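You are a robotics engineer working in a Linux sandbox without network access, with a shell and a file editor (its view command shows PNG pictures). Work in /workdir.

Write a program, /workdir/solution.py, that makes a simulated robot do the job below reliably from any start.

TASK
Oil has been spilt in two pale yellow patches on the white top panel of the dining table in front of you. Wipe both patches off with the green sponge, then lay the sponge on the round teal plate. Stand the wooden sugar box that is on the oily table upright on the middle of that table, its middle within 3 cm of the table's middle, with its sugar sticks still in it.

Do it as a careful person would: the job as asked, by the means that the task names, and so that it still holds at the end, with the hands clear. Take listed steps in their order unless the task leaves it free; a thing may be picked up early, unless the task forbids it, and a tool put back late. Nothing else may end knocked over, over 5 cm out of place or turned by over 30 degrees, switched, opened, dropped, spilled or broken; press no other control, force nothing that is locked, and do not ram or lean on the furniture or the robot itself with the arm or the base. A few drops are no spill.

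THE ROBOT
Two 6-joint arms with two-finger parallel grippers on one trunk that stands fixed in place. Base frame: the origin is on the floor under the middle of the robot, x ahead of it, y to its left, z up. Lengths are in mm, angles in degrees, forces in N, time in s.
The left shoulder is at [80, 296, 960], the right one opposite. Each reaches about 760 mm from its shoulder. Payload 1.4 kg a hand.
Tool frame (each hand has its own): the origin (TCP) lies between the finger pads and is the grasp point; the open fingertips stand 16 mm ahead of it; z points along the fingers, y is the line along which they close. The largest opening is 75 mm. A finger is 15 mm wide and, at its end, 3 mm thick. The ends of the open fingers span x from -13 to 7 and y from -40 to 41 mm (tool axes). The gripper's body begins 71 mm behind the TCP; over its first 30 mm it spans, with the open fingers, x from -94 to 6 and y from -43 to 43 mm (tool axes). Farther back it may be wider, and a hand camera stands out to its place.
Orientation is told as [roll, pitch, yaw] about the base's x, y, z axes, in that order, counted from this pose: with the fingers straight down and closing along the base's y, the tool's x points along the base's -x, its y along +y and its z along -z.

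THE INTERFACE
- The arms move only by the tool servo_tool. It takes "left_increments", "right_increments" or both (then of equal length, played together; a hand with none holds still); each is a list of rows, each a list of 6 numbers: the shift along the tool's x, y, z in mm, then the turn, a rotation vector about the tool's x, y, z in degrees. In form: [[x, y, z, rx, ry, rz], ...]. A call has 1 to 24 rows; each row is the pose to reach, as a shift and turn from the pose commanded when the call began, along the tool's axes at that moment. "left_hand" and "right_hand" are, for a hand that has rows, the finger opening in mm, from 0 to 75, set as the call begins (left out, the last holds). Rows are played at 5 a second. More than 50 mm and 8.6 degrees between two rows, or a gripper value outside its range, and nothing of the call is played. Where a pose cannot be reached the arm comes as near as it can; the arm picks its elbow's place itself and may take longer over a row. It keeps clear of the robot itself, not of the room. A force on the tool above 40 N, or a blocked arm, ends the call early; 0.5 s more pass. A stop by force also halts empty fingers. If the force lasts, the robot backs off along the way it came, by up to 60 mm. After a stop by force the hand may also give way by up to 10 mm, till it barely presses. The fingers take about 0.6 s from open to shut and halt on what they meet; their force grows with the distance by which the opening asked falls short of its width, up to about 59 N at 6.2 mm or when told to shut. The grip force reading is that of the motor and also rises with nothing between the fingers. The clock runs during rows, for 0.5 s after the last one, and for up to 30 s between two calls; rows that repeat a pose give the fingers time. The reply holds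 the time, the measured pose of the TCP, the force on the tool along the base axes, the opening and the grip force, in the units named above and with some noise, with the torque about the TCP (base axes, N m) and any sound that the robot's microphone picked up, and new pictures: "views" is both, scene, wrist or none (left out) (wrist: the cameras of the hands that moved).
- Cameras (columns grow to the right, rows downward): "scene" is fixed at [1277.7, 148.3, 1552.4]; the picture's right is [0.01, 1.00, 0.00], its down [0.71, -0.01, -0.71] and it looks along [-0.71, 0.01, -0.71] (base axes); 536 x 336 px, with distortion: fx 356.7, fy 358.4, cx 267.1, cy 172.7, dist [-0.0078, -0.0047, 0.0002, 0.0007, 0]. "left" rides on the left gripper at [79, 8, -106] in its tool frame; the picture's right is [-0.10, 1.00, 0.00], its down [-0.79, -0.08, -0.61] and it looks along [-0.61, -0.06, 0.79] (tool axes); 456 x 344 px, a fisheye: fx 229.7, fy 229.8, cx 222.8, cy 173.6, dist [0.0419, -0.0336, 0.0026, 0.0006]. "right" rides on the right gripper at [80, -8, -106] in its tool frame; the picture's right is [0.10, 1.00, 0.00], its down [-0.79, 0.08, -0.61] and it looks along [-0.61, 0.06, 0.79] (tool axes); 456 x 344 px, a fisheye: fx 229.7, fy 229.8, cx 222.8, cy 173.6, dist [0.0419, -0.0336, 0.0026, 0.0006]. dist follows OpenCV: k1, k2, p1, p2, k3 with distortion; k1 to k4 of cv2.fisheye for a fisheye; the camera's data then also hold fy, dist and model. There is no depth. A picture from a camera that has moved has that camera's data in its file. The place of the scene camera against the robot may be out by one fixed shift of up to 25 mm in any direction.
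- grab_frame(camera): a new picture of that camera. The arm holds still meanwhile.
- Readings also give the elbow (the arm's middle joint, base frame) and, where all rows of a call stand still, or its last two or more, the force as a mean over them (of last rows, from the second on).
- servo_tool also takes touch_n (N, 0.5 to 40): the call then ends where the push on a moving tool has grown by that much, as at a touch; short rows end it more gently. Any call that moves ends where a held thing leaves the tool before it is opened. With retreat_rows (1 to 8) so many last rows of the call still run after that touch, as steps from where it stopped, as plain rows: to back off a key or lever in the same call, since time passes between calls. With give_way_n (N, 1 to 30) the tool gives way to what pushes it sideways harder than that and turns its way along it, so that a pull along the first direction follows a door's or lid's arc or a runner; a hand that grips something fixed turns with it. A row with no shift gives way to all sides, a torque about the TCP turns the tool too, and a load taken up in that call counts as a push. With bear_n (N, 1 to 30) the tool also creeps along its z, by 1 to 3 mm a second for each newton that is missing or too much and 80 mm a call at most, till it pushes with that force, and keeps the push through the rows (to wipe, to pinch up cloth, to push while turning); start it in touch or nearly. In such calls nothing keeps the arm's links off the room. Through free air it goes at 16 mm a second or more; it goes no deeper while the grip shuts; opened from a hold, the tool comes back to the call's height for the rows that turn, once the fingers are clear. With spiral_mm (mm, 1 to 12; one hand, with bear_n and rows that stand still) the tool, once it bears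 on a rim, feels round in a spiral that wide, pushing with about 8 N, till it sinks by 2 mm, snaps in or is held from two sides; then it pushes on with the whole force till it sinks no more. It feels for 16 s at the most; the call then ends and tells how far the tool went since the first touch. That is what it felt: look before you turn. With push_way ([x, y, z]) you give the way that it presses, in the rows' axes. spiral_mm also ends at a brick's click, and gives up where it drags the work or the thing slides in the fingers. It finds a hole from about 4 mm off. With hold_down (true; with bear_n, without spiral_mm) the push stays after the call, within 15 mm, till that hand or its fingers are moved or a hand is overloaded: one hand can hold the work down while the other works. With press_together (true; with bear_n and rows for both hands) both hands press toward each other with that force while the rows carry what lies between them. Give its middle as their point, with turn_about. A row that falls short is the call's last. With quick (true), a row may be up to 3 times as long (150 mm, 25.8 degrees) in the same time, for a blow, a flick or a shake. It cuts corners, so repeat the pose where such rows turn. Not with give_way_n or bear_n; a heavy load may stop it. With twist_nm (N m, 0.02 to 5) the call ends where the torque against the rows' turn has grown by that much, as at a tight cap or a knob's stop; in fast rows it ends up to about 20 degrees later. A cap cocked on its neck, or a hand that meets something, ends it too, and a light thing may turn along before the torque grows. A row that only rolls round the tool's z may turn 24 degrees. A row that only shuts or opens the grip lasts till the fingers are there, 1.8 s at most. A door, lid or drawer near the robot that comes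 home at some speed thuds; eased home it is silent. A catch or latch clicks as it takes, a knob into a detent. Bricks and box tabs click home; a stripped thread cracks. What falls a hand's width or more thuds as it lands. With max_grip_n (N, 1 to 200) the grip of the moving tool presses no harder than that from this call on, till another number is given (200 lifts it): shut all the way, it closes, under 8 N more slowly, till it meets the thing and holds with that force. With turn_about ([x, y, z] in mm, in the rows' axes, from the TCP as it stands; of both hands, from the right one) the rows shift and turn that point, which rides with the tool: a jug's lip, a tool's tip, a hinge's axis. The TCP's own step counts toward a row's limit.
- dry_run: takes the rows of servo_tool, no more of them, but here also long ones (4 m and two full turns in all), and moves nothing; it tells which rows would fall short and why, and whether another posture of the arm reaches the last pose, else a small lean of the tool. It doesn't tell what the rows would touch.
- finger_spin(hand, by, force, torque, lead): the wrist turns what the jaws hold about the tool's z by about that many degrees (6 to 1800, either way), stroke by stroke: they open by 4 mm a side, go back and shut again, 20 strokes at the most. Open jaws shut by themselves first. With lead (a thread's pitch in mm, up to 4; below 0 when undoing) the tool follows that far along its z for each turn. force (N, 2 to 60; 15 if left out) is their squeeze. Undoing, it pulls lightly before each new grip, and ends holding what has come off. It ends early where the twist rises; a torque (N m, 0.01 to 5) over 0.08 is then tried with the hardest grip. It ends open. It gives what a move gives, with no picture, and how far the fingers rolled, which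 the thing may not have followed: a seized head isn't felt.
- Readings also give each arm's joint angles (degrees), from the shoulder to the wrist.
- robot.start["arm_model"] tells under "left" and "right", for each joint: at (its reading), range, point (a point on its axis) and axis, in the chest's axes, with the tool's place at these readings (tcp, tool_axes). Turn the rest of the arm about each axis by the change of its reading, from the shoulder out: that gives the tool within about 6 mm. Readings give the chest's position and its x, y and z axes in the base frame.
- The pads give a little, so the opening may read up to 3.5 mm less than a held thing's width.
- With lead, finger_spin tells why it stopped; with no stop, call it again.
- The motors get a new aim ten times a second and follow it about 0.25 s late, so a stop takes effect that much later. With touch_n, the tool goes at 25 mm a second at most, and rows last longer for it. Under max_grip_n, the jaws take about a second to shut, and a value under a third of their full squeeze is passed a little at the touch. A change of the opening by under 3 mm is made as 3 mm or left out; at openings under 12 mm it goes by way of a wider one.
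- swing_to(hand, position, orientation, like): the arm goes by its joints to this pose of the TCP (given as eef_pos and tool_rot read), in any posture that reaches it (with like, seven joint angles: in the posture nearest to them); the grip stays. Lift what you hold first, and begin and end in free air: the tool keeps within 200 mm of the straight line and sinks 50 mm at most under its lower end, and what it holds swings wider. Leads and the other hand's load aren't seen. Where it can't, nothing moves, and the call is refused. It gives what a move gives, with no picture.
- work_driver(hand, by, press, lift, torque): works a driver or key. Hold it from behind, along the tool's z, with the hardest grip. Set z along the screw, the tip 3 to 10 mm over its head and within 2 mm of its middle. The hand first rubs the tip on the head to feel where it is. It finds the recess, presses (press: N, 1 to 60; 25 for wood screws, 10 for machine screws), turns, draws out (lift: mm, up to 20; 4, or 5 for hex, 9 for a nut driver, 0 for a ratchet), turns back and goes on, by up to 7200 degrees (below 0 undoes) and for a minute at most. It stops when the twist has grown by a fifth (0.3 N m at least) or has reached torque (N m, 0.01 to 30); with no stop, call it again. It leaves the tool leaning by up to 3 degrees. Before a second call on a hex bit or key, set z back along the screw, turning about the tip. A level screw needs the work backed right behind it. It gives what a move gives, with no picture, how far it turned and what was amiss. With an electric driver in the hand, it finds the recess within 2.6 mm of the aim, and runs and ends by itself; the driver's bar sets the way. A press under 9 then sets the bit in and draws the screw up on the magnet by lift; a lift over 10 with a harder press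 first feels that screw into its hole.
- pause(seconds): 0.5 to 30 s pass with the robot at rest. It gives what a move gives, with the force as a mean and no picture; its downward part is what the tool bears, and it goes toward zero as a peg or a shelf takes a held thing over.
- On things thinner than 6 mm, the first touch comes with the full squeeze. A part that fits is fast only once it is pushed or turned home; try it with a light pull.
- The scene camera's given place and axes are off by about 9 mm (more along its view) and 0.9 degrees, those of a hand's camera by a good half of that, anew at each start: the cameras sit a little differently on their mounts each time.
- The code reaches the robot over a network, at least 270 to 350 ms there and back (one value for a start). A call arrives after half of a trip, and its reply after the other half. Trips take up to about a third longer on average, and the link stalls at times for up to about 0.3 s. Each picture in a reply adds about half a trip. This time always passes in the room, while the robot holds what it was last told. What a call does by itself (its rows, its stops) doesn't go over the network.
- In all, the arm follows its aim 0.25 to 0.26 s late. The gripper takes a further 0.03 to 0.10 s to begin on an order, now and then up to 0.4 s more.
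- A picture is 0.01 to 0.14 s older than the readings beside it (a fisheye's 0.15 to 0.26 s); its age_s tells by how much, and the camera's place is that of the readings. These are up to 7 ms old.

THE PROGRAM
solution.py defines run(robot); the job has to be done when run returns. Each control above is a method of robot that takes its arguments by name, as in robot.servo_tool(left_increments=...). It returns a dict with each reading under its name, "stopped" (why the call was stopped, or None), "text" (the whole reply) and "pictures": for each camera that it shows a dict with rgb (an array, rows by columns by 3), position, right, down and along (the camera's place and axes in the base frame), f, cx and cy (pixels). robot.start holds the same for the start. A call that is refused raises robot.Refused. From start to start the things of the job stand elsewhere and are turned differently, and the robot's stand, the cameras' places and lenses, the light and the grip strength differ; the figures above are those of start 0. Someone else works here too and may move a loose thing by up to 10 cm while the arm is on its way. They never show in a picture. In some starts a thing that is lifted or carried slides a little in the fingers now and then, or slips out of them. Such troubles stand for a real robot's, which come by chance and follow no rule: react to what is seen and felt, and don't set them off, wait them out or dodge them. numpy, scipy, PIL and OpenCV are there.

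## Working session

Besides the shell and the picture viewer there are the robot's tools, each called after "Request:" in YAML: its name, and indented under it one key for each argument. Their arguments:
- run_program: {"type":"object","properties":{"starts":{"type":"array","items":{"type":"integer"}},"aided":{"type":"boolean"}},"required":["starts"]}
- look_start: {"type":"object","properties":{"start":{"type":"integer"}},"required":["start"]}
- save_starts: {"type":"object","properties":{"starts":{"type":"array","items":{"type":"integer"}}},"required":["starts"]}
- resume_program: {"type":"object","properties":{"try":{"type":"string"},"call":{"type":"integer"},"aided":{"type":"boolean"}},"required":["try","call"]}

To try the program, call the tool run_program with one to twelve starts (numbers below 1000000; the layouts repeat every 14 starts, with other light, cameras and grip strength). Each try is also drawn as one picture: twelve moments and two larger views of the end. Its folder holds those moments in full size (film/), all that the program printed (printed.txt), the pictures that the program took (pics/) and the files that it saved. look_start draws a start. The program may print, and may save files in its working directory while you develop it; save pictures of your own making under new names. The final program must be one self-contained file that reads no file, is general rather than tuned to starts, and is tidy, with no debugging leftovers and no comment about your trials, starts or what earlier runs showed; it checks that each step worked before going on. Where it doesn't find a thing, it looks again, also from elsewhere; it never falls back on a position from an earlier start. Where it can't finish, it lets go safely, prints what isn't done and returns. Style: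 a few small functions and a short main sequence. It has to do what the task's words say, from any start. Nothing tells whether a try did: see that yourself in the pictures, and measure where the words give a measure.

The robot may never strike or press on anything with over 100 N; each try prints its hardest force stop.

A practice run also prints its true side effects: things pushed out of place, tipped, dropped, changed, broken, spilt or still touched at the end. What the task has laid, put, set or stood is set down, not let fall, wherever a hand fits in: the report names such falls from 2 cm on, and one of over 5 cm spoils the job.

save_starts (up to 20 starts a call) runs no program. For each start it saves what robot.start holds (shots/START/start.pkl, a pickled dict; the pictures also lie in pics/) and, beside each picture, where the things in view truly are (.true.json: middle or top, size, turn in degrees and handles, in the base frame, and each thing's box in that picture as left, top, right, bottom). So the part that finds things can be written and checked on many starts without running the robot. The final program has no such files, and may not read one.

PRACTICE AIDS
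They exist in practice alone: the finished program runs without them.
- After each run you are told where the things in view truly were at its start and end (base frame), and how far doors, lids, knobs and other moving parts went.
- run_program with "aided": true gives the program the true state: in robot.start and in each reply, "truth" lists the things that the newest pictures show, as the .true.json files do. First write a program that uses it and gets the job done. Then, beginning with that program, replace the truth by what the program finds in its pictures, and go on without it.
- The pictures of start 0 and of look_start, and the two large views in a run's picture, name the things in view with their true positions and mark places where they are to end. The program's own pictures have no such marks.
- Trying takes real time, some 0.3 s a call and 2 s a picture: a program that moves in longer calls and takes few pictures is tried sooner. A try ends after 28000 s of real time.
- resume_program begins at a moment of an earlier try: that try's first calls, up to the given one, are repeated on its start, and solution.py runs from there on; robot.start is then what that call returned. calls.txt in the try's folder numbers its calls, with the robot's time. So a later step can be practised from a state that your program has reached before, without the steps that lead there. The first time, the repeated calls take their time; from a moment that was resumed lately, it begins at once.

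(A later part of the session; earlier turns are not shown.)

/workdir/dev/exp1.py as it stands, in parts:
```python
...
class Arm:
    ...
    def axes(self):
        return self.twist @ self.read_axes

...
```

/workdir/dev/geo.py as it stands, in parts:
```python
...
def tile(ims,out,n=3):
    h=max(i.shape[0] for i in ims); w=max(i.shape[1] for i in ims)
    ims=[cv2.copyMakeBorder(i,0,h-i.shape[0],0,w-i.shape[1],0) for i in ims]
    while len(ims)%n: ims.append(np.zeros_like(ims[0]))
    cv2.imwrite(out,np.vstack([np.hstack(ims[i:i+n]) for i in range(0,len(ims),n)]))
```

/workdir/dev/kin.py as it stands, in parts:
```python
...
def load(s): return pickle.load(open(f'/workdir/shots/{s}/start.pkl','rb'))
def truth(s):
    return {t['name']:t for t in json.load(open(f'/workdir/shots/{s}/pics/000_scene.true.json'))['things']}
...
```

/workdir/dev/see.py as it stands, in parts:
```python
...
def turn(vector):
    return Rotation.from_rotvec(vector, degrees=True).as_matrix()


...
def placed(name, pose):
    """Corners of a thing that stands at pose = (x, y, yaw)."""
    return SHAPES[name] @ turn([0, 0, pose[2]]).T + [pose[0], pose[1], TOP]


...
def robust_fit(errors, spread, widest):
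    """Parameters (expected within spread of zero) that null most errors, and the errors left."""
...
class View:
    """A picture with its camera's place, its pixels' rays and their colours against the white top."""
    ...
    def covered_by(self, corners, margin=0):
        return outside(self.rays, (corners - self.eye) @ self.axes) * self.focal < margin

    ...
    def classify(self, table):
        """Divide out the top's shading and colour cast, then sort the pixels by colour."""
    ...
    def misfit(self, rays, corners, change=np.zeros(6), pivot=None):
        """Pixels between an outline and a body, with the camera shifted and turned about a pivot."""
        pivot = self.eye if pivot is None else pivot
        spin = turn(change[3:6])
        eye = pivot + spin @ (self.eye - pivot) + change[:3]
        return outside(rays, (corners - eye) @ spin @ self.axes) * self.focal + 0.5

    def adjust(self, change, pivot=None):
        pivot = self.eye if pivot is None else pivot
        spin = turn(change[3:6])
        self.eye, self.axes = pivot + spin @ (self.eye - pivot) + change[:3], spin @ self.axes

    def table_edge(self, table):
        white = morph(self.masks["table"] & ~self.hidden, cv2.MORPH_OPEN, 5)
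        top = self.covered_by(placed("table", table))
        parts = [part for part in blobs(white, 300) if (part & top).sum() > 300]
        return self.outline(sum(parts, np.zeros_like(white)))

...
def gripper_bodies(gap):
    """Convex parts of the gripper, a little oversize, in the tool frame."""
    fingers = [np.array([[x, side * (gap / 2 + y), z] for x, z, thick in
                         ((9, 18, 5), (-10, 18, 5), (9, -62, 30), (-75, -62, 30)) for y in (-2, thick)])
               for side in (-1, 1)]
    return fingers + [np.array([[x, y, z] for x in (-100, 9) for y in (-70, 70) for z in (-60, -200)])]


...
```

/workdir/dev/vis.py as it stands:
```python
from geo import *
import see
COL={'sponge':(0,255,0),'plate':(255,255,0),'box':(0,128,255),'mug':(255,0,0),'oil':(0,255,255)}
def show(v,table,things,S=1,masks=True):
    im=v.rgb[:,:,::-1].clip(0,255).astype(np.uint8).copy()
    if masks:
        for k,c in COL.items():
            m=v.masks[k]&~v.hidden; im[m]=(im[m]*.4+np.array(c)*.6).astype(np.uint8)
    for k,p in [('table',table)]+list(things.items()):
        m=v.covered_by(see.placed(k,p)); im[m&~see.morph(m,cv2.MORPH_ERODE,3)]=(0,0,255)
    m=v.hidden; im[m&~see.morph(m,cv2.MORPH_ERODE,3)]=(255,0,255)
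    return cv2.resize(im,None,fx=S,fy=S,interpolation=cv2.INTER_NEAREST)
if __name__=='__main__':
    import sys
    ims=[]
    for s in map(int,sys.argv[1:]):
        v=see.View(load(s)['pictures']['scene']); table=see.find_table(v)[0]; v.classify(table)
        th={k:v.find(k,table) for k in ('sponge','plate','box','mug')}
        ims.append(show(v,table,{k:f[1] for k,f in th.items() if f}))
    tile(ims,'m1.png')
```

```bash
cd /workdir; cat dev/geo.py dev/kin.py; cat runs/005_start1/printed.txt | head -100; cat shots/1/pics/000_scene.true.json
```

```text
import numpy as np, cv2, pickle
from kin import *
def camR(p): 
    R=np.array([p['right'],p['down'],p['along']]).T
    u,_,vt=np.linalg.svd(R); return u@vt
def project(p,P,R=None,t=None):
    R=camR(p) if R is None else R; t=p['position'] if t is None else t
    c=(np.asarray(P,float)-t)@R; k=p['dist']
    if p['model']=='fisheye':
        r=np.hypot(c[...,0],c[...,1])+1e-9; th=np.arctan2(r,c[...,2])
        d=th*(1+k[0]*th**2+k[1]*th**4+k[2]*th**6+k[3]*th**8); x=c[...,0]/r*d; y=c[...,1]/r*d
        bad=th>1.3
    else:
        a=c[...,0]/c[...,2]; b=c[...,1]/c[...,2]; r2=a*a+b*b; g=1+k[0]*r2+k[1]*r2**2+k[4]*r2**3
        x=a*g+2*k[2]*a*b+k[3]*(r2+2*a*a); y=b*g+k[2]*(r2+2*b*b)+2*k[3]*a*b; bad=(c[...,2]<=0)|(r2>2)
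    uv=np.stack([p['cx']+p['f']*x,p['cy']+p['fy']*y],-1); uv[bad]=np.nan
    return uv
def rect(c,size,yaw,z,n=40):
    a=np.radians(yaw); ex=np.array([np.cos(a),np.sin(a),0]); ey=np.array([-np.sin(a),np.cos(a),0])
    C=[np.array([c[0],c[1],z])+sx*size[0]/2*ex+sy*size[1]/2*ey for sx,sy in((1,1),(-1,1),(-1,-1),(1,-1),(1,1))]
    return np.vstack([np.linspace(C[i],C[i+1],n) for i in range(4)])
def wire(T):
    W=[]
    t=T['first dining table']; W.append(rect(t['top'],(690,680),t['yaw'],750,120))
    if 'wooden sugar box' in T:
        b=T['wooden sugar box']; W+=[rect(b['centre'],b['size'],b['yaw'],z) for z in b['foot_top_z']]
    if 'sponge' in T:
        s=T['sponge']; c=np.array(s['corners']); d=c[0]-c[1]; W+=[rect(s['centre'],(90,60),np.degrees(np.arctan2(d[1],d[0])),s['centre'][2]+z,20) for z in(-16,16)]
    if 'teal plate' in T:
        a=np.linspace(0,6.28,100); c=T['teal plate']['centre']; W.append(np.c_[c[0]+95*np.cos(a),c[1]+95*np.sin(a),a*0+766])
    return np.vstack(W)
def draw(p,pts,S=1,im=None,col=(0,0,255)):
    if im is None: im=cv2.resize(p['rgb'][:,:,::-1],None,fx=S,fy=S,interpolation=cv2.INTER_CUBIC).copy()
    for u,v in pts:
        if np.isfinite(u) and abs(u)<2000 and abs(v)<2000: cv2.circle(im,(int(round((u+.5)*S-.5)),int(round((v+.5)*S-.5))),0 if S<2 else 1,col,-1)
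    return im
def tile(ims,out,n=3):
    h=max(i.shape[0] for i in ims); w=max(i.shape[1] for i in ims)
    ims=[cv2.copyMakeBorder(i,0,h-i.shape[0],0,w-i.shape[1],0) for i in ims]
    while len(ims)%n: ims.append(np.zeros_like(ims[0]))
    cv2.imwrite(out,np.vstack([np.hstack(ims[i:i+n]) for i in range(0,len(ims),n)]))
import numpy as np, pickle, json
from scipy.spatial.transform import Rotation as Rot
from scipy.optimize import least_squares
DOWN=np.diag([-1.,1,-1])
def load(s): return pickle.load(open(f'/workdir/shots/{s}/start.pkl','rb'))
def truth(s):
    return {t['name']:t for t in json.load(open(f'/workdir/shots/{s}/pics/000_scene.true.json'))['things']}
def rpy(r,p,y): return Rot.from_euler('xyz',[r,p,y],degrees=True).as_matrix()@DOWN
def fk(m,q):
    R=np.eye(3); t=np.zeros(3)
    for i in range(7):
        a=np.array(m['axis'][i]); 
        if not a.any(): continue
        Ri=Rot.from_rotvec(a/np.linalg.norm(a)*np.radians(q[i]-m['at'][i])).as_matrix()
        p=np.array(m['point'][i]); t=t+R@(p-Ri@p); R=R@Ri
    return R@np.array(m['tcp'])+t+[0,0,960], R@np.array(m['tool_axes']).T
def ik(m,p,R):
    idx=[0,1,3,4,5,6]; rg=np.array(m['range'])[idx]
    def full(x):
        q=np.zeros(7); q[idx]=x; return q
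    def f(x):
        pp,RR=fk(m,full(x)); return np.r_[pp-p,200*Rot.from_matrix(RR@R.T).as_rotvec()]
    r=least_squares(f,np.array([0,50,60,50,90,0.]),bounds=(rg[:,0],rg[:,1]))
    return np.linalg.norm(r.fun),full(r.x)
[612.9375067   42.78006585  -0.18210869] [ 457.18665859 -145.6009287     0.75555348] [array([604.54680344, -66.29444347]), array([453.86184438, -18.04304918])]
  3.8 right at [ 396.6 -146.5  950.1] F [-0.1, -0.9, -0.6] gap 75.0 grip 0.1 None [] {}
  5.5 right at [ 463.2 -143.2  922.7] F [-7.7, -3.3, -2.8] gap 75.0 grip 0.1 None [] {}
mount [ 0.72936257 -1.3961435  -2.79649803]
look [ -0.1 -18.3   4.2   2.4   1.7   2. ] 217 955 shift [ -0.1 -18.3   4.2] [2.4 1.7 2. ] (np.float64(0.9), array([ 449.5, -153.7,   -0.5]), np.float64(1.4))
  joint [ 0.1 -1.2 -1.5  0.1 -0.1  0.1 -0.2 -1.   0.1  1.1] [ 449.3 -154.8   -0.4]
  8.2 right at [ 452.  -147.9  843.5] F [7.3, 3.5, -1.5] gap 75.0 grip 0.0 None [] {}
mount [ 0.83125518 -1.33274864 -3.02537057]
look [-0.1 -0.2 -5.1 -2.5  0.4 -1.3] 208 1016 shift [ -0.2 -19.8  -2.4] [0.  2.  0.7] (np.float64(0.8), array([ 443.3, -159.8,   -1. ]), np.float64(0.3))
  joint [-0.2  0.7 -1.2 -0.4 -0.6  0.2 -0.2  0.2  0.4 -0.1] [ 443.2 -159.6   -0.7]
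  10.2 right at [ 442.6 -159.2  810.3] F [2.3, 2.3, -0.1] gap 75.0 grip 0.1 None [] {}
mount None
look [-0.   1.2 -6.6 -1.9  0.9 -0.9] 144 406 shift [ -0.4 -17.9 -10.3] [-2.3  2.4 -0.1] (np.float64(0.33), array([ 425.8, -178.1,   87.9]), np.float64(-1.7))
  joint [-0.1  5.6  3.1 -0.3  0.2 -0.5  3.2  6.2 -0.2 -0.8] [ 429.  -171.9   87.7]
  15.4 right at [ 428.5 -171.6  810. ] F [-4.1, 1.8, 0.9] gap 75.0 grip 0.0 None [] {}
  16.4 right at [ 428.6 -171.9  807.7] F [-3.1, 0.5, 2.3] gap 75.0 grip 0.0 None [] {}
  18.3 right at [ 436.2 -170.2  785.1] F [-1.1, 0.3, 3.7] gap 74.9 grip 0.1 None [] {}
  19.6 right at [ 435.3 -168.4  779.3] F [-2.1, 0.3, 4.8] gap 75.0 grip 0.1 None [] {}
  20.8 right at [ 433.4 -170.2  778.7] F [-3.1, 0.1, 7.3] gap 75.0 grip 0.1 None [] {}
  21.9 right at [ 432.1 -169.9  777.4] F [-4.3, -0.5, 6.5] gap 75.0 grip 0.0 None [] {}
mount None
look [-0.9 -0.1  4.1  1.1 -2.3  0.5] 282 762 shift [ -1.5 -12.4  -3.1] [-1.5  0.3 -0.1] (np.float64(0.47), array([ 448. , -164.1,   -5.1]), np.float64(0.5))
  joint [-2.8 -0.1 -0.9  0.1 -0.1  0.1 -2.8 -1.9  0.2  0.1] [ 445.2 -166.    -4.8]
  29.4 right at [ 424.2 -169.5  781.4] F [-0.2, -1.3, 7.9] gap 8.0 grip 23.8 None [] {'right_hand': 0}
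look [ 0.   0.8  5.2  0.9 -1.5 -0.8] 247 789 shift [ -4.3 -11.7   1.1] [-0.5 -1.4 -0.8] None
  31.2 right at [ 421.4 -172.2  793.4] F [-4.5, 0.0, 3.8] gap 6.6 grip 15.4 None [] {}
  32.4 right at [ 423.7 -173.6  797.2] F [3.8, 0.3, -1.0] gap 6.6 grip 15.5 None [] {}
  33.4 right at [ 425.  -174.3  800.6] F [4.2, 1.1, -1.9] gap 6.4 grip 14.9 None [] {}
  34.5 right at [ 427.1 -173.6  803.4] F [-1.6, 0.5, -1.0] gap 6.4 grip 15.2 None [] {}
look [ 0.5 -0.  -6.9 -0.6  2.   0.9] 221 680 shift [ -3.7 -11.7  -5.8] [-1.1  0.7  0.2] None
  38.7 right at [ 628.  -113.7  816.6] F [-9.6, -4.1, 0.8] gap 6.4 grip 15.7 None [] {}
  39.7 right at [ 623.2 -106.5  806.5] F [-2.0, -1.0, 0.4] gap 6.4 grip 15.2 None [] {}
look [ 2.3  4.6 -7.7 -2.5 -0.7  1.3] 267 955 shift [ -1.4  -7.1 -13.4] [-3.6 -0.1  1.5] None
  41.9 right at [ 625.2 -101.2  796.1] F [-2.9, -1.2, -1.1] gap 6.4 grip 14.8 stopped in row 4 (right hand): the force on the tool changed by as much as was asked; the commanded pose now lies on the row's line, as far along as the tool got ["stopped in row 4 (right hand): the force on the tool changed by as much as was asked; the commanded pose now lies on the row's line, as far along as the tool got"] {'touch_n': 5}
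  43.8 right at [ 625.3 -101.2  797.4] F [-4.5, -1.3, 0.3] gap 6.4 grip 15.6 None [] {}
  45.7 right at [ 627.9 -100.   794.4] F [3.8, 0.3, 2.3] gap 6.4 grip 14.7 None [] {'bear_n': 5, 'push_way': [0.629, -0.019, 0.777]}
  48.1 right at [602.7 -26.1 780.1] F [-4.9, -4.0, 3.8] gap 6.4 grip 14.9 None [] {'bear_n': 5, 'push_way': [0.64, -0.019, 0.768]}
  49.5 right at [602.7 -26.  780.2] F [-4.9, -4.7, 4.2] gap 6.4 grip 14.4 None [] {}
look [ 0.9  0.4 -5.5 -2.8  0.4  0.4] 115 1303 shift [ -0.5  -6.7 -18.9] [-6.4  0.4  1.9] None
  52.4 right at [605.5 -23.2 772.3] F [-3.8, -3.5, 5.9] gap 6.4 grip 14.6 None [] {'bear_n': 5, 'push_way': [0.664, 0.003, 0.748]}
  54.8 right at [635.8 -70.1 773. ] F [-6.9, 0.7, 6.1] gap 6.3 grip 14.2 None [] {'bear_n': 5, 'push_way': [0.672, -0.0, 0.741]}
  56.2 right at [636.  -70.2 773.1] F [-6.9, 1.2, 6.1] gap 6.3 grip 13.5 None [] {}
look [ 0.5  0.7 -2.6 -0.4 -0.1  0.2] 207 1066 shift [ -0.1  -6.  -21.5] [-6.8  0.3  2.1] None
  59.1 right at [638.2 -69.2 769.4] F [-6.2, 0.8, 7.1] gap 6.3 grip 14.4 None [] {'bear_n': 5, 'push_way': [0.701, -0.061, 0.711]}
  61.5 right at [627.6 -28.3 765.5] F [-7.9, -7.9, 7.0] gap 6.4 grip 14.8 None [] {'bear_n': 5, 'push_way': [0.705, -0.061, 0.707]}
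  63.0 right at [627.9 -27.8 765.4] F [-4.3, -5.0, 6.6] gap 6.4 grip 14.0 None [] {}
look [ 0.6  0.6 -2.7 -1.5  0.4  0.3] 224 833 shift [  0.6  -5.3 -24.3] [-8.3  0.6  2.4] None
  65.6 right at [620.8 -24.5 769.1] F [-6.3, -5.3, 1.2] gap 6.4 grip 14.4 None [] {}
  67.6 right at [463.  -49.7 796.8] F [6.0, 1.5, -2.0] gap 6.4 grip 14.7 None [] {}
  68.8 right at [476.1 -52.8 803.3] F [2.5, 2.4, -1.3] gap 6.4 grip 14.3 None [] {}
  69.9 right at [479.  -54.7 803.8] F [3.0, 1.3, -2.4] gap 6.4 grip 14.6 None [] {}
look [ 0.5  0.3  2.4  2.8 -1.3 -0.2] 133 1123 shift [  1.1  -5.  -21.9] [-5.6 -0.7  2.1] None
  71.7 right at [481.9 -53.6 807.1] F [2.6, 2.1, 0.5] gap 6.4 grip 14.6 None [] {}
  72.9 right at [483.8 -53.1 807.5] F [-0.8, 0.7, 1.9] gap 6.4 grip 15.1 None [] {}
  74.1 right at [484.4 -52.9 805. ] F [-0.5, 0.0, 2.5] gap 6.4 grip 14.4 None [] {}
  75.3 right at [484.6 -52.4 799. ] F [-0.9, 0.3, 2.4] gap 6.4 grip 14.6 None [] {}
  76.5 right at [485.5 -52.2 795.1] F [-0.3, 0.5, 2.4] gap 6.4 grip 14.4 None [] {}
  77.9 right at [486.6 -51.2 791. ] F [0.1, 0.9, 3.3] gap 6.4 grip 14.0 None [] {}
  79.2 right at [486.8 -51.4 786.1] F [0.2, -0.8, 2.5] gap 6.4 grip 14.6 None [] {}
  80.4 right at [487.  -51.  782.8] F [0.2, -0.1, 2.3] gap 6.3 grip 14.5 None [] {}
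  81.6 right at [488.2 -50.5 779.1] F [-0.2, -0.7, 3.6] gap 6.3 grip 14.6 None [] {}
  82.8 right at [489.4 -49.2 776.7] F [0.0, -0.7, 4.1] gap 6.3 grip 13.8 None [] {}
  84.0 right at [487.8 -49.9 777.8] F [1.6, 1.4, -0.8] gap 6.3 grip 13.5 None [] {}
  85.5 right at [487.9 -49.8 777.9] F [1.1, 2.0, -1.4] gap 6.3 grip 14.5 None [] {}
  87.3 right at [490.  -48.8 775.5] F [1.0, 1.3, 3.5] gap 6.3 grip 14.0 None [] {'bear_n': 5, 'push_way': [0.716, -0.108, 0.69]}
  89.7 right at [452.7  16.6 768.9] F [-2.7, -5.7, 6.9] gap 6.4 grip 14.1 None [] {'bear_n': 5, 'push_way': [0.724, -0.108, 0.681]}
  91.1 right at [452.7  16.8 769.1] F [-0.2, -2.6, 5.1] gap 6.4 grip 14.7 None [] {}
look [-0.2  0.7  4.5  3.6 -0.   0.1] 246 1779 shift [  0.9  -4.3 -17.3] [-2.  -0.8  2.2] None
  94.0 right at [454.1  19.9 771.9] F [-0.7, -3.0, 6.0] gap 6.4 grip 14.3 None [] {'bear_n': 5, 'push_way': [0.752, -0.073, 0.655]}
  96.5 right at [493.9 -23.2 772.9] F [-6.4, 1.2, 8.1] gap 6.3 grip 13.4 None [] {'bear_n': 5, 'push_way': [0.76, -0.075, 0.645]}
  97.9 right at [494.  -23.2 773. ] F [-5.1, 1.4, 6.9] gap 6.3 grip 13.7 None [] {}
look [-0.2  0.1 -3.   1.2 -0.2  0.1] 242 1321 shift [  0.7  -4.3 -20.3] [-0.9 -1.   2.3] None
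  100.7 right at [494.4 -22.6 769.4] F [-3.4, 1.0, 7.1] gap 6.3 grip 13.6 None [] {'bear_n': 5, 'push_way': [0.774, -0.142, 0.617]}
  103.2 right at [473.4  19.8 765.2] F [0.5, -5.6, 8.7] gap 6.4 grip 14.7 None [] {'bear_n': 5, 'push_way': [0.777, -0.143, 0.613]}
  104.6 right at [473.4  19.9 765.2] F [-0.5, -5.8, 8.3] gap 6.4 grip 14.5 None [] {}
look [ 0.  -0.  -1.2 -0.8 -1.4  0.1] 142 1019 shift [  0.7  -4.3 -21.6] [-1.7 -2.4  2.4] None
  107.3 right at [460.6  21.5 771.5] F [0.3, -1.6, 0.1] gap 6.4 grip 14.9 None [] {}
  110.1 right at [ 392.4 -197.1  803. ] F [5.0, 3.7, -2.2] gap 6.4 grip 14.4 None [] {}
  113.6 right at [ 399.5 -198.2  775.2] F [-1.5, -0.2, -0.2] gap 6.3 grip 13.3 stopped in row 10 (right hand): the force on the tool changed by as much as was asked; the commanded pose now lies on the row's line, as far along as the tool got ["stopped in row 10 (right hand): the force on the tool changed by as much as was asked; the commanded pose now lies on the row's line, as far along as the tool got"] {'touch_n': 5}
  115.8 right at [ 400.6 -196.5  776.5] F [-0.3, 0.9, -0.7] gap 74.8 grip 0.1 None [] {'right_hand': 75}
  118.8 right at [ 376.8 -202.6  874.3] F [-3.8, -2.9, -3.3] gap 74.9 grip 0.1 None [] {}
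mount [ 1.76376801 -1.38455771 -2.49385404]
look [-0.1 -5.3  2.1 -0.5  0.9  0.3] 93 700 shift [  0.6  -9.6 -19.4] [-2.2 -1.6  2.7] (np.float64(0.8), array([ 407.3, -252.6,  -87. ]), np.float64(-2.8))
  joint [-0.2  3.5  7.8 -0.6  0.6  0.1  6.3  2.1  0.3 -1.2] [ 413.6 -250.4  -86.8]
  121.4 right at [ 331.4 -201.4  934.3] F [-2.2, -1.6, -1.8] gap 74.9 grip 0.1 None [] {}
mount None
look [ 3.7 -0.4  1.9  0.8  1.  -0.9] 346 763 shift [ 4.1 -6.5 -9.8] [-1.9 -0.   2. ] (np.float64(0.92), array([ 413.3, -250.1,   91.5]), np.float64(-0.9))
  joint [ 1.4  0.7  2.3 -0.1  0.5 -0.1  0.9  0.3 -0.1 -0.7] [ 414.2 -249.8   91.4]
{"time_s": 0.0, "things": [{"name": "sponge", "centre": [450.0, -150.0, 766.0], "corners": [[495.0, -120.0, 753.0], [405.0, -120.0, 753.0], [405.0, -180.0, 753.0], [495.0, -180.0, 753.0]], "top_z": 782.0, "box": [183, 188, 216, 222]}, {"name": "teal plate", "centre": [355.0, 168.0, 758.0], "size": [190.0, 190.0, 16.0], "yaw": 19.0, "tilt": 0, "foot_top_z": [750.0, 766.0], "box": [264, 148, 327, 181]}, {"name": "wooden sugar box", "centre": [606.0, 164.0, 777.0], "size": [170.0, 110.0, 55.0], "yaw": 0.0, "tilt": 0, "foot_top_z": [750.0, 805.0], "box": [303, 176, 378, 239]}, {"name": "first dining table", "top": [605.0, 40.0, 750.0], "size": [640.0, 620.0], "yaw": 0.0}, {"name": "sugar stick", "centre": [606.0, 189.0, 759.0], "size": [100.0, 17.0, 6.0], "yaw": 0.0, "tilt": 0, "foot_top_z": [756.0, 762.0], "box": [334, 198, 355, 216]}, {"name": "sugar stick", "centre": [606.0, 164.0, 759.0], "size": [100.0, 17.0, 6.0], "yaw": 0.0, "tilt": 0, "foot_top_z": [756.0, 762.0], "box": [324, 199, 346, 219]}, {"name": "sugar stick", "centre": [606.0, 139.0, 759.0], "size": [100.0, 17.0, 6.0], "yaw": 0.0, "tilt": 0, "foot_top_z": [756.0, 762.0]}]}
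```

View /workdir/dev/m1.png

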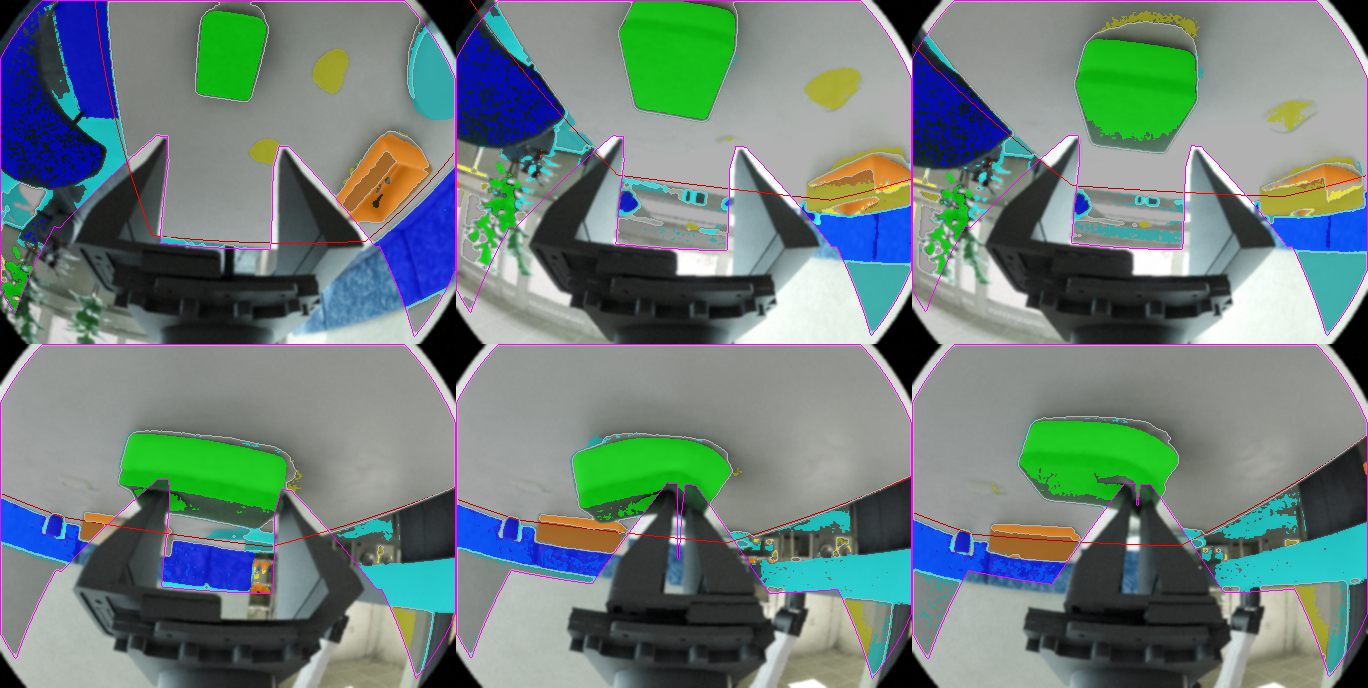

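View /workdir/start0/pics/000_scene.png

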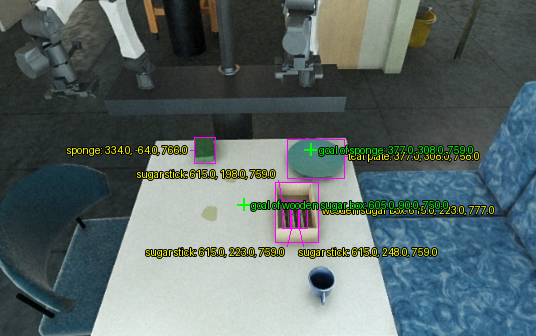

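```bash
cd /workdir/dev; python fit0.py; cat reg_all.py; cat t_scene.py; python - <<'E'
from kin import *
for s in range(14):
    T=truth(s); t=np.array(T['first dining table']['top'][:2]); sp=np.array(T['sponge']['centre'][:2]); pl=np.array(T['teal plate']['centre'][:2]); b=np.array(T['wooden sugar box']['centre'][:2])
    far=t+[-8,-108]; near=t+[-160,-58]
    r=lambda p,y:int(np.linalg.norm(p-[60,y]))
    print(s,'table',t,'sp',sp,'pl',pl,'box',b,'| R',[r(p,-300) for p in(sp,far,near,pl)],'L',[r(p,300) for p in(sp,far,near,pl,b+[0,52],t+[0,52])])
E
```

```text
1 right [ 329. -130.  960.] dTCP [ 2.8 -3.1  8.3] rot base [-2.7  0.9  2.1] tool [ 2.7  0.9 -2.1] 0.86 339
2 right [ 350. -130.  899.] dTCP [ 0.4 -5.8  6.6] rot base [-2.8  1.2  2. ] tool [ 2.4  1.2 -2.4] 0.84 315
3 right [ 350. -131.  899.] dTCP [-2.  -5.6  7.1] rot base [-3.2  1.6  1.3] tool [ 2.4  1.6 -2.5] 0.86 319
4 right [ 380. -131.  898.] dTCP [-1.6 -8.9  1.1] rot base [-3.2  1.4  1.1] tool [ 1.8  1.3 -2.9] 0.82 321
5 right [ 417. -132.  850.] dTCP [-2.9 -6.3  0.9] rot base [-3.3  1.4  1.3] tool [ 1.7  1.4 -3.2] 0.68 292
6 right [ 421. -129.  834.] dTCP [-3.3 -6.5  1.7] rot base [-3.   1.   1.8] tool [ 1.1  1.  -3.4] 0.67 272
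7 right [ 420. -127.  831.] dTCP [-3.1 -8.8  0.5] rot base [-3.2  0.8  1.7] tool [ 1.3  0.8 -3.3] 0.71 270
8 right [ 419. -134.  828.] dTCP [-3.9 -6.5  0.6] rot base [-3.1  1.3  1.7] tool [ 1.3  1.3 -3.3] 0.74 269
9 right [ 416. -137.  844.] dTCP [-3.2 -6.   0.4] rot base [-3.3  1.5  1.5] tool [ 1.6  1.5 -3.2] 0.68 271
10 right [500. -59. 854.] dTCP [-4.2 -8.5 -1.7] rot base [-2.9  1.   0.8] tool [ 1.1  2.2 -2. ] 0.9 232
11 right [641. -68. 837.] dTCP [ -2.  -11.4  -1.4] rot base [-2.8  1.8  2.2] tool [ 0.   2.7 -2.9] 0.96 163
12 right [400.  98. 842.] dTCP [ 1.3 -9.7 -1.1] rot base [-4.   0.2  0.4] tool [ 1.6  3.2 -1.8] 0.77 242
13 right [ 299. -347.  950.] dTCP [ 6.9 -4.9  9.8] rot base [-0.2  4.1  2.7] tool [-0.3  4.2 -2.7] 0.76 395
14 left [350. 150. 938.] dTCP [-7.7  6.1  8.1] rot base [0.7 1.  0.3] tool [-0.7  1.  -0.2] 0.75 426
15 left [452. 199. 906.] dTCP [-12.5   2.8   4.4] rot base [0.4 1.  0.1] tool [-0.4  1.   0.1] 0.84 271
16 left [557. 220. 872.] dTCP [-11.5   3.5   2.7] rot base [ 0.2  1.6 -0.3] tool [-0.   1.6  0.4] 0.87 220
17 left [401.   1. 853.] dTCP [-4.  15.   0.6] rot base [1.3 0.7 0.3] tool [-0.7  1.4  0. ] 0.95 281
1 right [ 331. -131.  962.] dTCP [ 0.4 -2.3 -2.9] rot base [-1.8  0.8  1.9] tool [ 1.8  0.9 -1.9] 0.87 354
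2 right [ 352. -132.  899.] dTCP [-0.3 -4.1 -4.5] rot base [-1.9  1.4  1.8] tool [ 1.6  1.4 -2.1] 0.83 312
3 right [ 350. -130.  899.] dTCP [ 0.8 -5.9 -7.4] rot base [-2.3  1.1  1.6] tool [ 1.5  1.1 -2.4] 0.88 329
4 right [ 379. -130.  898.] dTCP [ 3.  -5.5 -9.1] rot base [-2.6  1.4  1.2] tool [ 1.3  1.4 -2.6] 0.78 326
5 right [ 417. -130.  849.] dTCP [ 0.1 -3.8 -8.2] rot base [-2.4  1.5  1.8] tool [ 0.7  1.5 -2.9] 0.72 292
6 right [ 420. -128.  834.] dTCP [ 0.8 -4.  -8.7] rot base [-2.6  1.3  1.7] tool [ 0.9  1.3 -3. ] 0.72 267
7 right [ 418. -127.  831.] dTCP [ 1.9 -5.1 -9.1] rot base [-2.7  1.4  1.3] tool [ 1.2  1.4 -2.7] 0.72 264
8 right [ 418. -134.  829.] dTCP [ 0.8 -3.1 -9.5] rot base [-2.7  1.4  1.5] tool [ 1.1  1.4 -2.9] 0.72 260
9 right [ 416. -136.  844.] dTCP [-0.  -3.7 -8.7] rot base [-2.4  1.5  1.8] tool [ 0.6  1.5 -2.9] 0.72 289
10 right [496. -58. 852.] dTCP [ -1.8  -3.7 -11.3] rot base [-2.5  1.2  1.4] tool [ 0.4  2.3 -2.1] 0.79 237
11 right [642. -68. 839.] dTCP [ -0.5  -8.7 -10.7] rot base [-2.   2.   2.4] tool [-0.7  2.6 -2.6] 0.87 178
12 right [434.  75. 840.] dTCP [ -0.3  -6.2 -11.6] rot base [-3.3  0.6  0.3] tool [ 1.2  2.8 -1.4] 0.67 203
13 right [ 302. -362.  943.] dTCP [-2.1  3.1 -2.1] rot base [-0.4  2.3  2.1] tool [ 0.1  2.2 -2.1] 0.92 373
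14 left [346. 150. 940.] dTCP [ 7.5  8.7 -0.6] rot base [ 0.9  0.  -0.6] tool [-0.9  0.   0.6] 0.78 378
15 left [452. 200. 904.] dTCP [7.1 7.1 2.6] rot base [ 0.8  0.4 -0.6] tool [-0.5  0.4  0.9] 0.8 244
16 left [554. 219. 872.] dTCP [7.8 7.8 3.5] rot base [ 0.7  0.9 -0.7] tool [-0.1  0.9  1. ] 0.91 193
17 left [400.   2. 852.] dTCP [13.9  5.6 -0.7] rot base [ 1.3  0.  -0.3] tool [-0.7  0.8  0.8] 0.9 255
from fit0 import *
out={}
for s in range(60):
    for cam in ('scene','left','right'):
        p=load(s)['pictures'][cam]; T=truth(s)
        R,t,inl,n=fit(p,bodies(T),sig=(30,.03) if cam=='scene' else (15,.1))
        out[s,cam]=(R,t,inl)
pickle.dump(out,open('reg_all.pkl','wb'))
print(sorted((round(v[2],2),k) for k,v in out.items())[:12])
from geo import *
import see,time
def rel(T,name):
    c=np.array(T['first dining table']['top'][:2])
    if name=='sponge':
        s=T['sponge']; k=np.array(s['corners']); d=k[0]-k[1]; return np.r_[s['centre'][:2]-c,np.degrees(np.arctan2(d[1],d[0]))]
    t=T[{'plate':'teal plate','box':'wooden sugar box'}[name]]; return np.r_[t['centre'][:2]-c,t['yaw'] if name=='box' else 0]
def torel(table,pose):
    return np.r_[(see.turn([0,0,-table[2]])@np.r_[pose[:2]-table[:2],0])[:2],pose[2]-table[2]]
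if __name__=='__main__':
  E={k:[] for k in('sponge','plate','box')}
  for s in range(60):
    t0=time.time(); v=see.View(load(s)['pictures']['scene']); T=truth(s)
    table,n,N=see.find_table(v); v.classify(table)
    o=f'{s} table {(table-np.r_[T["first dining table"]["top"][:2],0]).round(1)} {n}/{N}'
    for k in ('sponge','plate','box','mug'):
        f=v.find(k,table)
        if f is None: o+=f' {k} NONE'; continue
        e=torel(table,f[1])
        if k!='mug':
            e=e-rel(T,k); e[2]=(e[2]+90)%180-90; E[k].append(e)
        o+=f' | {k} {e[:3 if k in("sponge","box") else 2].round().astype(int)} {f[0]:.2f} {f[3]:.1f}'
    print(o,round(time.time()-t0,1))
  for k in E: print(k,np.mean(E[k],0).round(1),np.std(E[k],0).round(1),np.abs(E[k]).max(0).round(1))
0 table [605.  90.] sp [334. -64.] pl [377. 308.] box [615. 223.] | R [361, 606, 508, 685] L [455, 624, 469, 317, 555, 567]
1 table [605.  40.] sp [ 450. -150.] pl [355. 168.] box [606. 164.] | R [417, 584, 477, 553] L [595, 650, 499, 323, 552, 583]
2 table [605.  90.] sp [459. -67.] pl [375. 323.] box [712. 183.] | R [462, 606, 508, 698] L [542, 624, 469, 315, 655, 567]
3 table [655.  40.] sp [ 500. -150.] pl [406. 141.] box [679. 273.] | R [464, 631, 518, 560] L [629, 692, 538, 380, 619, 630]
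4 table [605. -10.] sp [ 450. -200.] pl [409. 221.] box [680. 141.] | R [402, 567, 449, 627] L [634, 680, 532, 357, 629, 602]
5 table [605.  40.] sp [ 450. -150.] pl [359. 164.] box [599. 187.] | R [417, 584, 477, 551] L [595, 650, 499, 328, 542, 583]
6 table [555. -10.] sp [ 400. -200.] pl [313. 165.] box [537. 142.] | R [354, 519, 407, 529] L [604, 641, 497, 286, 488, 558]
7 table [555.  40.] sp [ 400. -150.] pl [358. 162.] box [659. 166.] | R [371, 539, 437, 549] L [564, 610, 461, 328, 604, 536]
8 table [605.  90.] sp [ 450. -100.] pl [371. 236.] box [661. 245.] | R [438, 606, 508, 619] L [558, 624, 469, 317, 601, 567]
9 table [605.  40.] sp [ 450. -150.] pl [374. 184.] box [618. 128.] | R [417, 584, 477, 576] L [595, 650, 499, 334, 570, 583]
10 table [605.  40.] sp [ 450. -150.] pl [345. 287.] box [626. 212.] | R [417, 584, 477, 652] L [595, 650, 499, 285, 567, 583]
11 table [655.  40.] sp [388. -77.] pl [395. 261.] box [674. 167.] | R [396, 631, 518, 653] L [499, 692, 538, 337, 619, 630]
12 table [605.  40.] sp [ 450. -150.] pl [398. 176.] box [640. 180.] | R [417, 584, 477, 583] L [595, 650, 499, 360, 583, 583]
13 table [605.  90.] sp [ 450. -100.] pl [372. 305.] box [660. 293.] | R [438, 606, 508, 680] L [558, 624, 469, 312, 601, 567]
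```

```bash
cd /workdir/dev; cat > t_wrist1.py <<'E'
from vis import *
import sys
from scipy.spatial.transform import Rotation as Rot
REG=pickle.load(open('reg_all.pkl','rb')); ims=[]; rng=np.random.default_rng(0)
for s in range(0,60,2):
  S=load(s); T=truth(s); true=np.r_[T['first dining table']['top'][:2],0]
  for side in('left','right'):
    p=S['pictures'][side]; v=see.View(p); t=np.array(S[side+'_eef_pos']); R=rpy(*S[side+'_tool_rot'])
    for b in see.gripper_bodies(75): v.hidden|=v.covered_by(b@R.T+t)
    table=true+rng.normal(size=3)*[15,15,1]
    if not v.classify(table): print(s,side,'no top'); continue
    edge=v.table_edge(table)
    x,e=see.robust_fit(lambda x:v.misfit(edge,see.placed('table',table+x[6:]),x,t),[6]*3+[3]*3+[30,30,1],30)
    v.adjust(x,t); table=table+x[6:]
    Rr,tr,inl=REG[s,side]; Rz=see.turn([0,0,-table[2]])
    de=Rz@(v.eye-np.r_[table[:2],0])+np.r_[true[:2],0]-tr; dr=Rot.from_matrix(Rz@v.axes@Rr.T).as_rotvec(degrees=True)
    print(s,side,t.round(),de.round(1),dr.round(1),(abs(e)<2).sum(),len(e),round(inl,2))
    v.classify(table)
    if len(ims)<12: ims.append(show(v,table,{}))
tile(ims,'m1.png',4)
E
python t_wrist1.py
```

```text
0 left [ 318.  236. 1021.] [-58.4 -12.3 -22.8] [ 1.4 -8.7  0. ] 443 1073 0.87
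0 right [ 287. -421.  959.] [-11.  -23.3 -12.1] [ 3.5 -1.7  0.4] 264 483 0.92
2 left [370. 281. 961.] [ 0.9  4.2 -2.4] [-0.6  0.4  0.3] 426 591 0.95
2 right [322. -92. 962.] [-0.1  1.8  1. ] [-0.2 -0.   0.1] 537 712 0.82
4 left [ 302.  138. 1019.] [ 2.5  2.8 -0.9] [-0.3  0.4  0. ] 583 839 0.92
4 right [ 260. -466.  990.] [ 25.8 -46.8   2.4] [6.1 3.7 1.6] 318 626 0.87
6 left [303. 142. 962.] [9.2 5.2 0.3] [-0.6  1.5 -0.1] 460 1569 0.85
6 right [ 313. -127.  965.] [-1.  -2.6 -2. ] [ 0.2 -0.2 -0.1] 619 1119 0.82
8 left [343. 247. 961.] [ 2.7  8.8 -3.8] [-0.9  0.5  0. ] 550 1383 0.85
8 right [322. -86. 961.] [-5.3 -2.5 -4.1] [ 0.1 -0.9  0.1] 584 861 0.84
10 left [349. 184. 962.] [ 1.7 11.  -5.2] [-1.1  0.3  0. ] 496 1074 0.83
10 right [ 279. -445.  960.] [  8.5 -22.9   1.4] [3.  1.3 0.9] 239 284 0.87
12 left [313. 116. 963.] [22.2 -4.7 17.2] [0.5 3.9 0.1] 616 869 0.81
12 right [ 272. -455.  959.] [  0.2 -11.4   2.6] [ 1.1 -0.1  0.6] 228 438 0.88
14 left [339. 204. 962.] [ 0.4 -7.9  1.8] [ 0.7  0.1 -0.1] 605 1170 0.8
14 right [261. -80. 998.] [-0.8  1.9  0.7] [-0.2  0.1 -0. ] 499 916 0.8
16 left [ 318.  236. 1010.] [ 2.6  1.7 -0.9] [-0.2  0.4  0. ] 571 661 0.82
16 right [ 286. -427.  959.] [-7.8  4.1  1.7] [-0.6 -0.9 -0.6] 262 443 0.89
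18 left [308. 126. 962.] [-2.6  0.9 -2.7] [-0.1 -0.3  0. ] 570 744 0.77
18 right [ 298. -146. 1028.] [ -1.8 -10.6  -7.2] [ 1.  -0.3 -0. ] 557 801 0.89
20 left [315. 108. 962.] [ 0.1 10.5 -5.1] [-1.1  0.2  0.2] 500 1034 0.89
20 right [ 341. -200.  962.] [-1.  13.4  6.6] [-1.5 -0.3  0.2] 366 825 0.82
22 left [346. 189. 961.] [-0.2  7.2 -3.1] [-0.7  0.   0. ] 632 1148 0.81
22 right [ 284. -430.  960.] [ 10.2 -24.1 -15.4] [4.  0.7 1. ] 252 448 0.87
24 left [300. 145. 962.] [-1.2 12.2 -5.2] [-1.2 -0.   0.1] 487 915 0.8
24 right [ 277. -442. 1008.] [ 8.  -5.1 -4.8] [1.  0.9 0.4] 255 321 0.84
26 left [ 298.  152. 1000.] [-0.4  6.  -4.1] [-0.5 -0.1 -0. ] 581 905 0.86
26 right [ 271. -453.  960.] [ 12.5 -35.1   1.7] [4.4 1.7 1.5] 247 349 0.87
28 left [333. 213. 961.] [-1.4  3.3 -3. ] [-0.3 -0.2 -0.1] 612 1131 0.77
28 right [270. -40. 990.] [-1.9 -0.3 -0.6] [ 0.  -0.1  0.1] 543 543 0.79
30 left [343. 267. 961.] [ 1.8 -3.7  2.4] [0.3 0.4 0.1] 540 699 0.78
30 right [ 286. -427.  959.] [-0.5  3.1 -5.6] [ 0.1 -0.2 -0. ] 259 391 0.94
32 left [302. 143. 962.] [-1.3  3.4 -3.1] [-0.4 -0.1  0. ] 534 626 0.72
32 right [ 352. -175.  961.] [-21.1   5.8  -9.4] [-1.  -3.7 -0.1] 603 686 0.69
34 left [310. 127. 962.] [0.5 0.6 0.3] [-0.1  0.3  0.3] 477 1277 0.87
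34 right [ 256. -468. 1023.] [ -0.7 -32.6  -5.7] [ 4.2 -0.1  0.2] 370 812 0.93
36 left [ 292.  162. 1010.] [ 0.6 -0.9  0.1] [0.  0.3 0.2] 570 989 0.83
36 right [ 285. -430. 1002.] [ -0.4 -31.9  -8. ] [ 4.1 -0.   0.5] 258 491 0.87
38 left [372. 218. 962.] [-4.   7.4 -8.5] [-0.9 -0.4  0.3] 332 798 0.91
38 right [ 277. -443.  960.] [  5.4 -21.6   2.7] [2.6 0.9 0.9] 256 461 0.87
40 left [304. 142. 987.] [-0.  11.1 -4.5] [-1.  0. -0.] 579 874 0.88
40 right [ 272. -455.  960.] [  8.2 -31.9 -14.6] [5.1 0.9 0.9] 245 350 0.86
42 left [310. 246. 991.] [ 1.9 -2.7  1.3] [ 0.2  0.3 -0.2] 566 940 0.73
42 right [271. -36. 986.] [-1.8  3.8  1.4] [-0.5 -0.1  0.2] 551 754 0.74
44 left [311. 246. 961.] [ -0.5  19.2 -12.9] [-1.9 -0.1 -0.2] 531 873 0.88
44 right [ 286. -426.  959.] [ -1.4   4.  -12. ] [ 0.3 -0.5 -0. ] 263 347 0.87
46 left [ 294.  158. 1018.] [ 2.3  0.6 -0.5] [-0.1  0.4 -0.1] 548 803 0.85
46 right [ 345. -189.  961.] [11.3  3.  11. ] [ 0.   2.1 -0.2] 588 681 0.83
48 left [261.  83. 988.] [7.4 6.8 0.5] [-0.7  1.4  0.4] 558 1125 0.85
48 right [ 306. -132.  962.] [-11.    9.3  -1.7] [-1.  -2.   0.2] 597 1094 0.67
50 left [343. 195. 962.] [ 2.9 -7.3  3.9] [ 0.6  0.5 -0. ] 616 1212 0.87
50 right [ 285. -430.  981.] [  5.7  -6.  -13. ] [1.6 0.5 0.5] 234 357 0.78
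52 left [325. 224. 961.] [-1.   3.2 -3.8] [-0.4  0.1  0.2] 399 959 0.84
52 right [ 277. -442.  960.] [ 18.6 -27.2  -2.1] [3.8 2.4 1.6] 246 291 0.83
54 left [ 255.   97. 1005.] [50.7 -0.7 46.7] [0.9 9.1 0.1] 558 780 0.76
54 right [ 272. -454.  960.] [ 10.6 -34.6  -4.6] [4.7 1.3 1.5] 246 377 0.91
56 left [313. 241. 962.] [ 1.9  7.6 -3.5] [-0.8  0.4 -0.1] 586 862 0.84
56 right [271. -37. 962.] [  0.5 -16.2  -8. ] [1.3 0.  0.6] 561 664 0.8
58 left [351. 184. 962.] [ 1.4 -2.1  0.4] [0.2 0.3 0.1] 526 715 0.73
58 right [ 285. -426.  959.] [-5.9  3.2  0. ] [-0.4 -0.7 -0.4] 267 313 0.92
```

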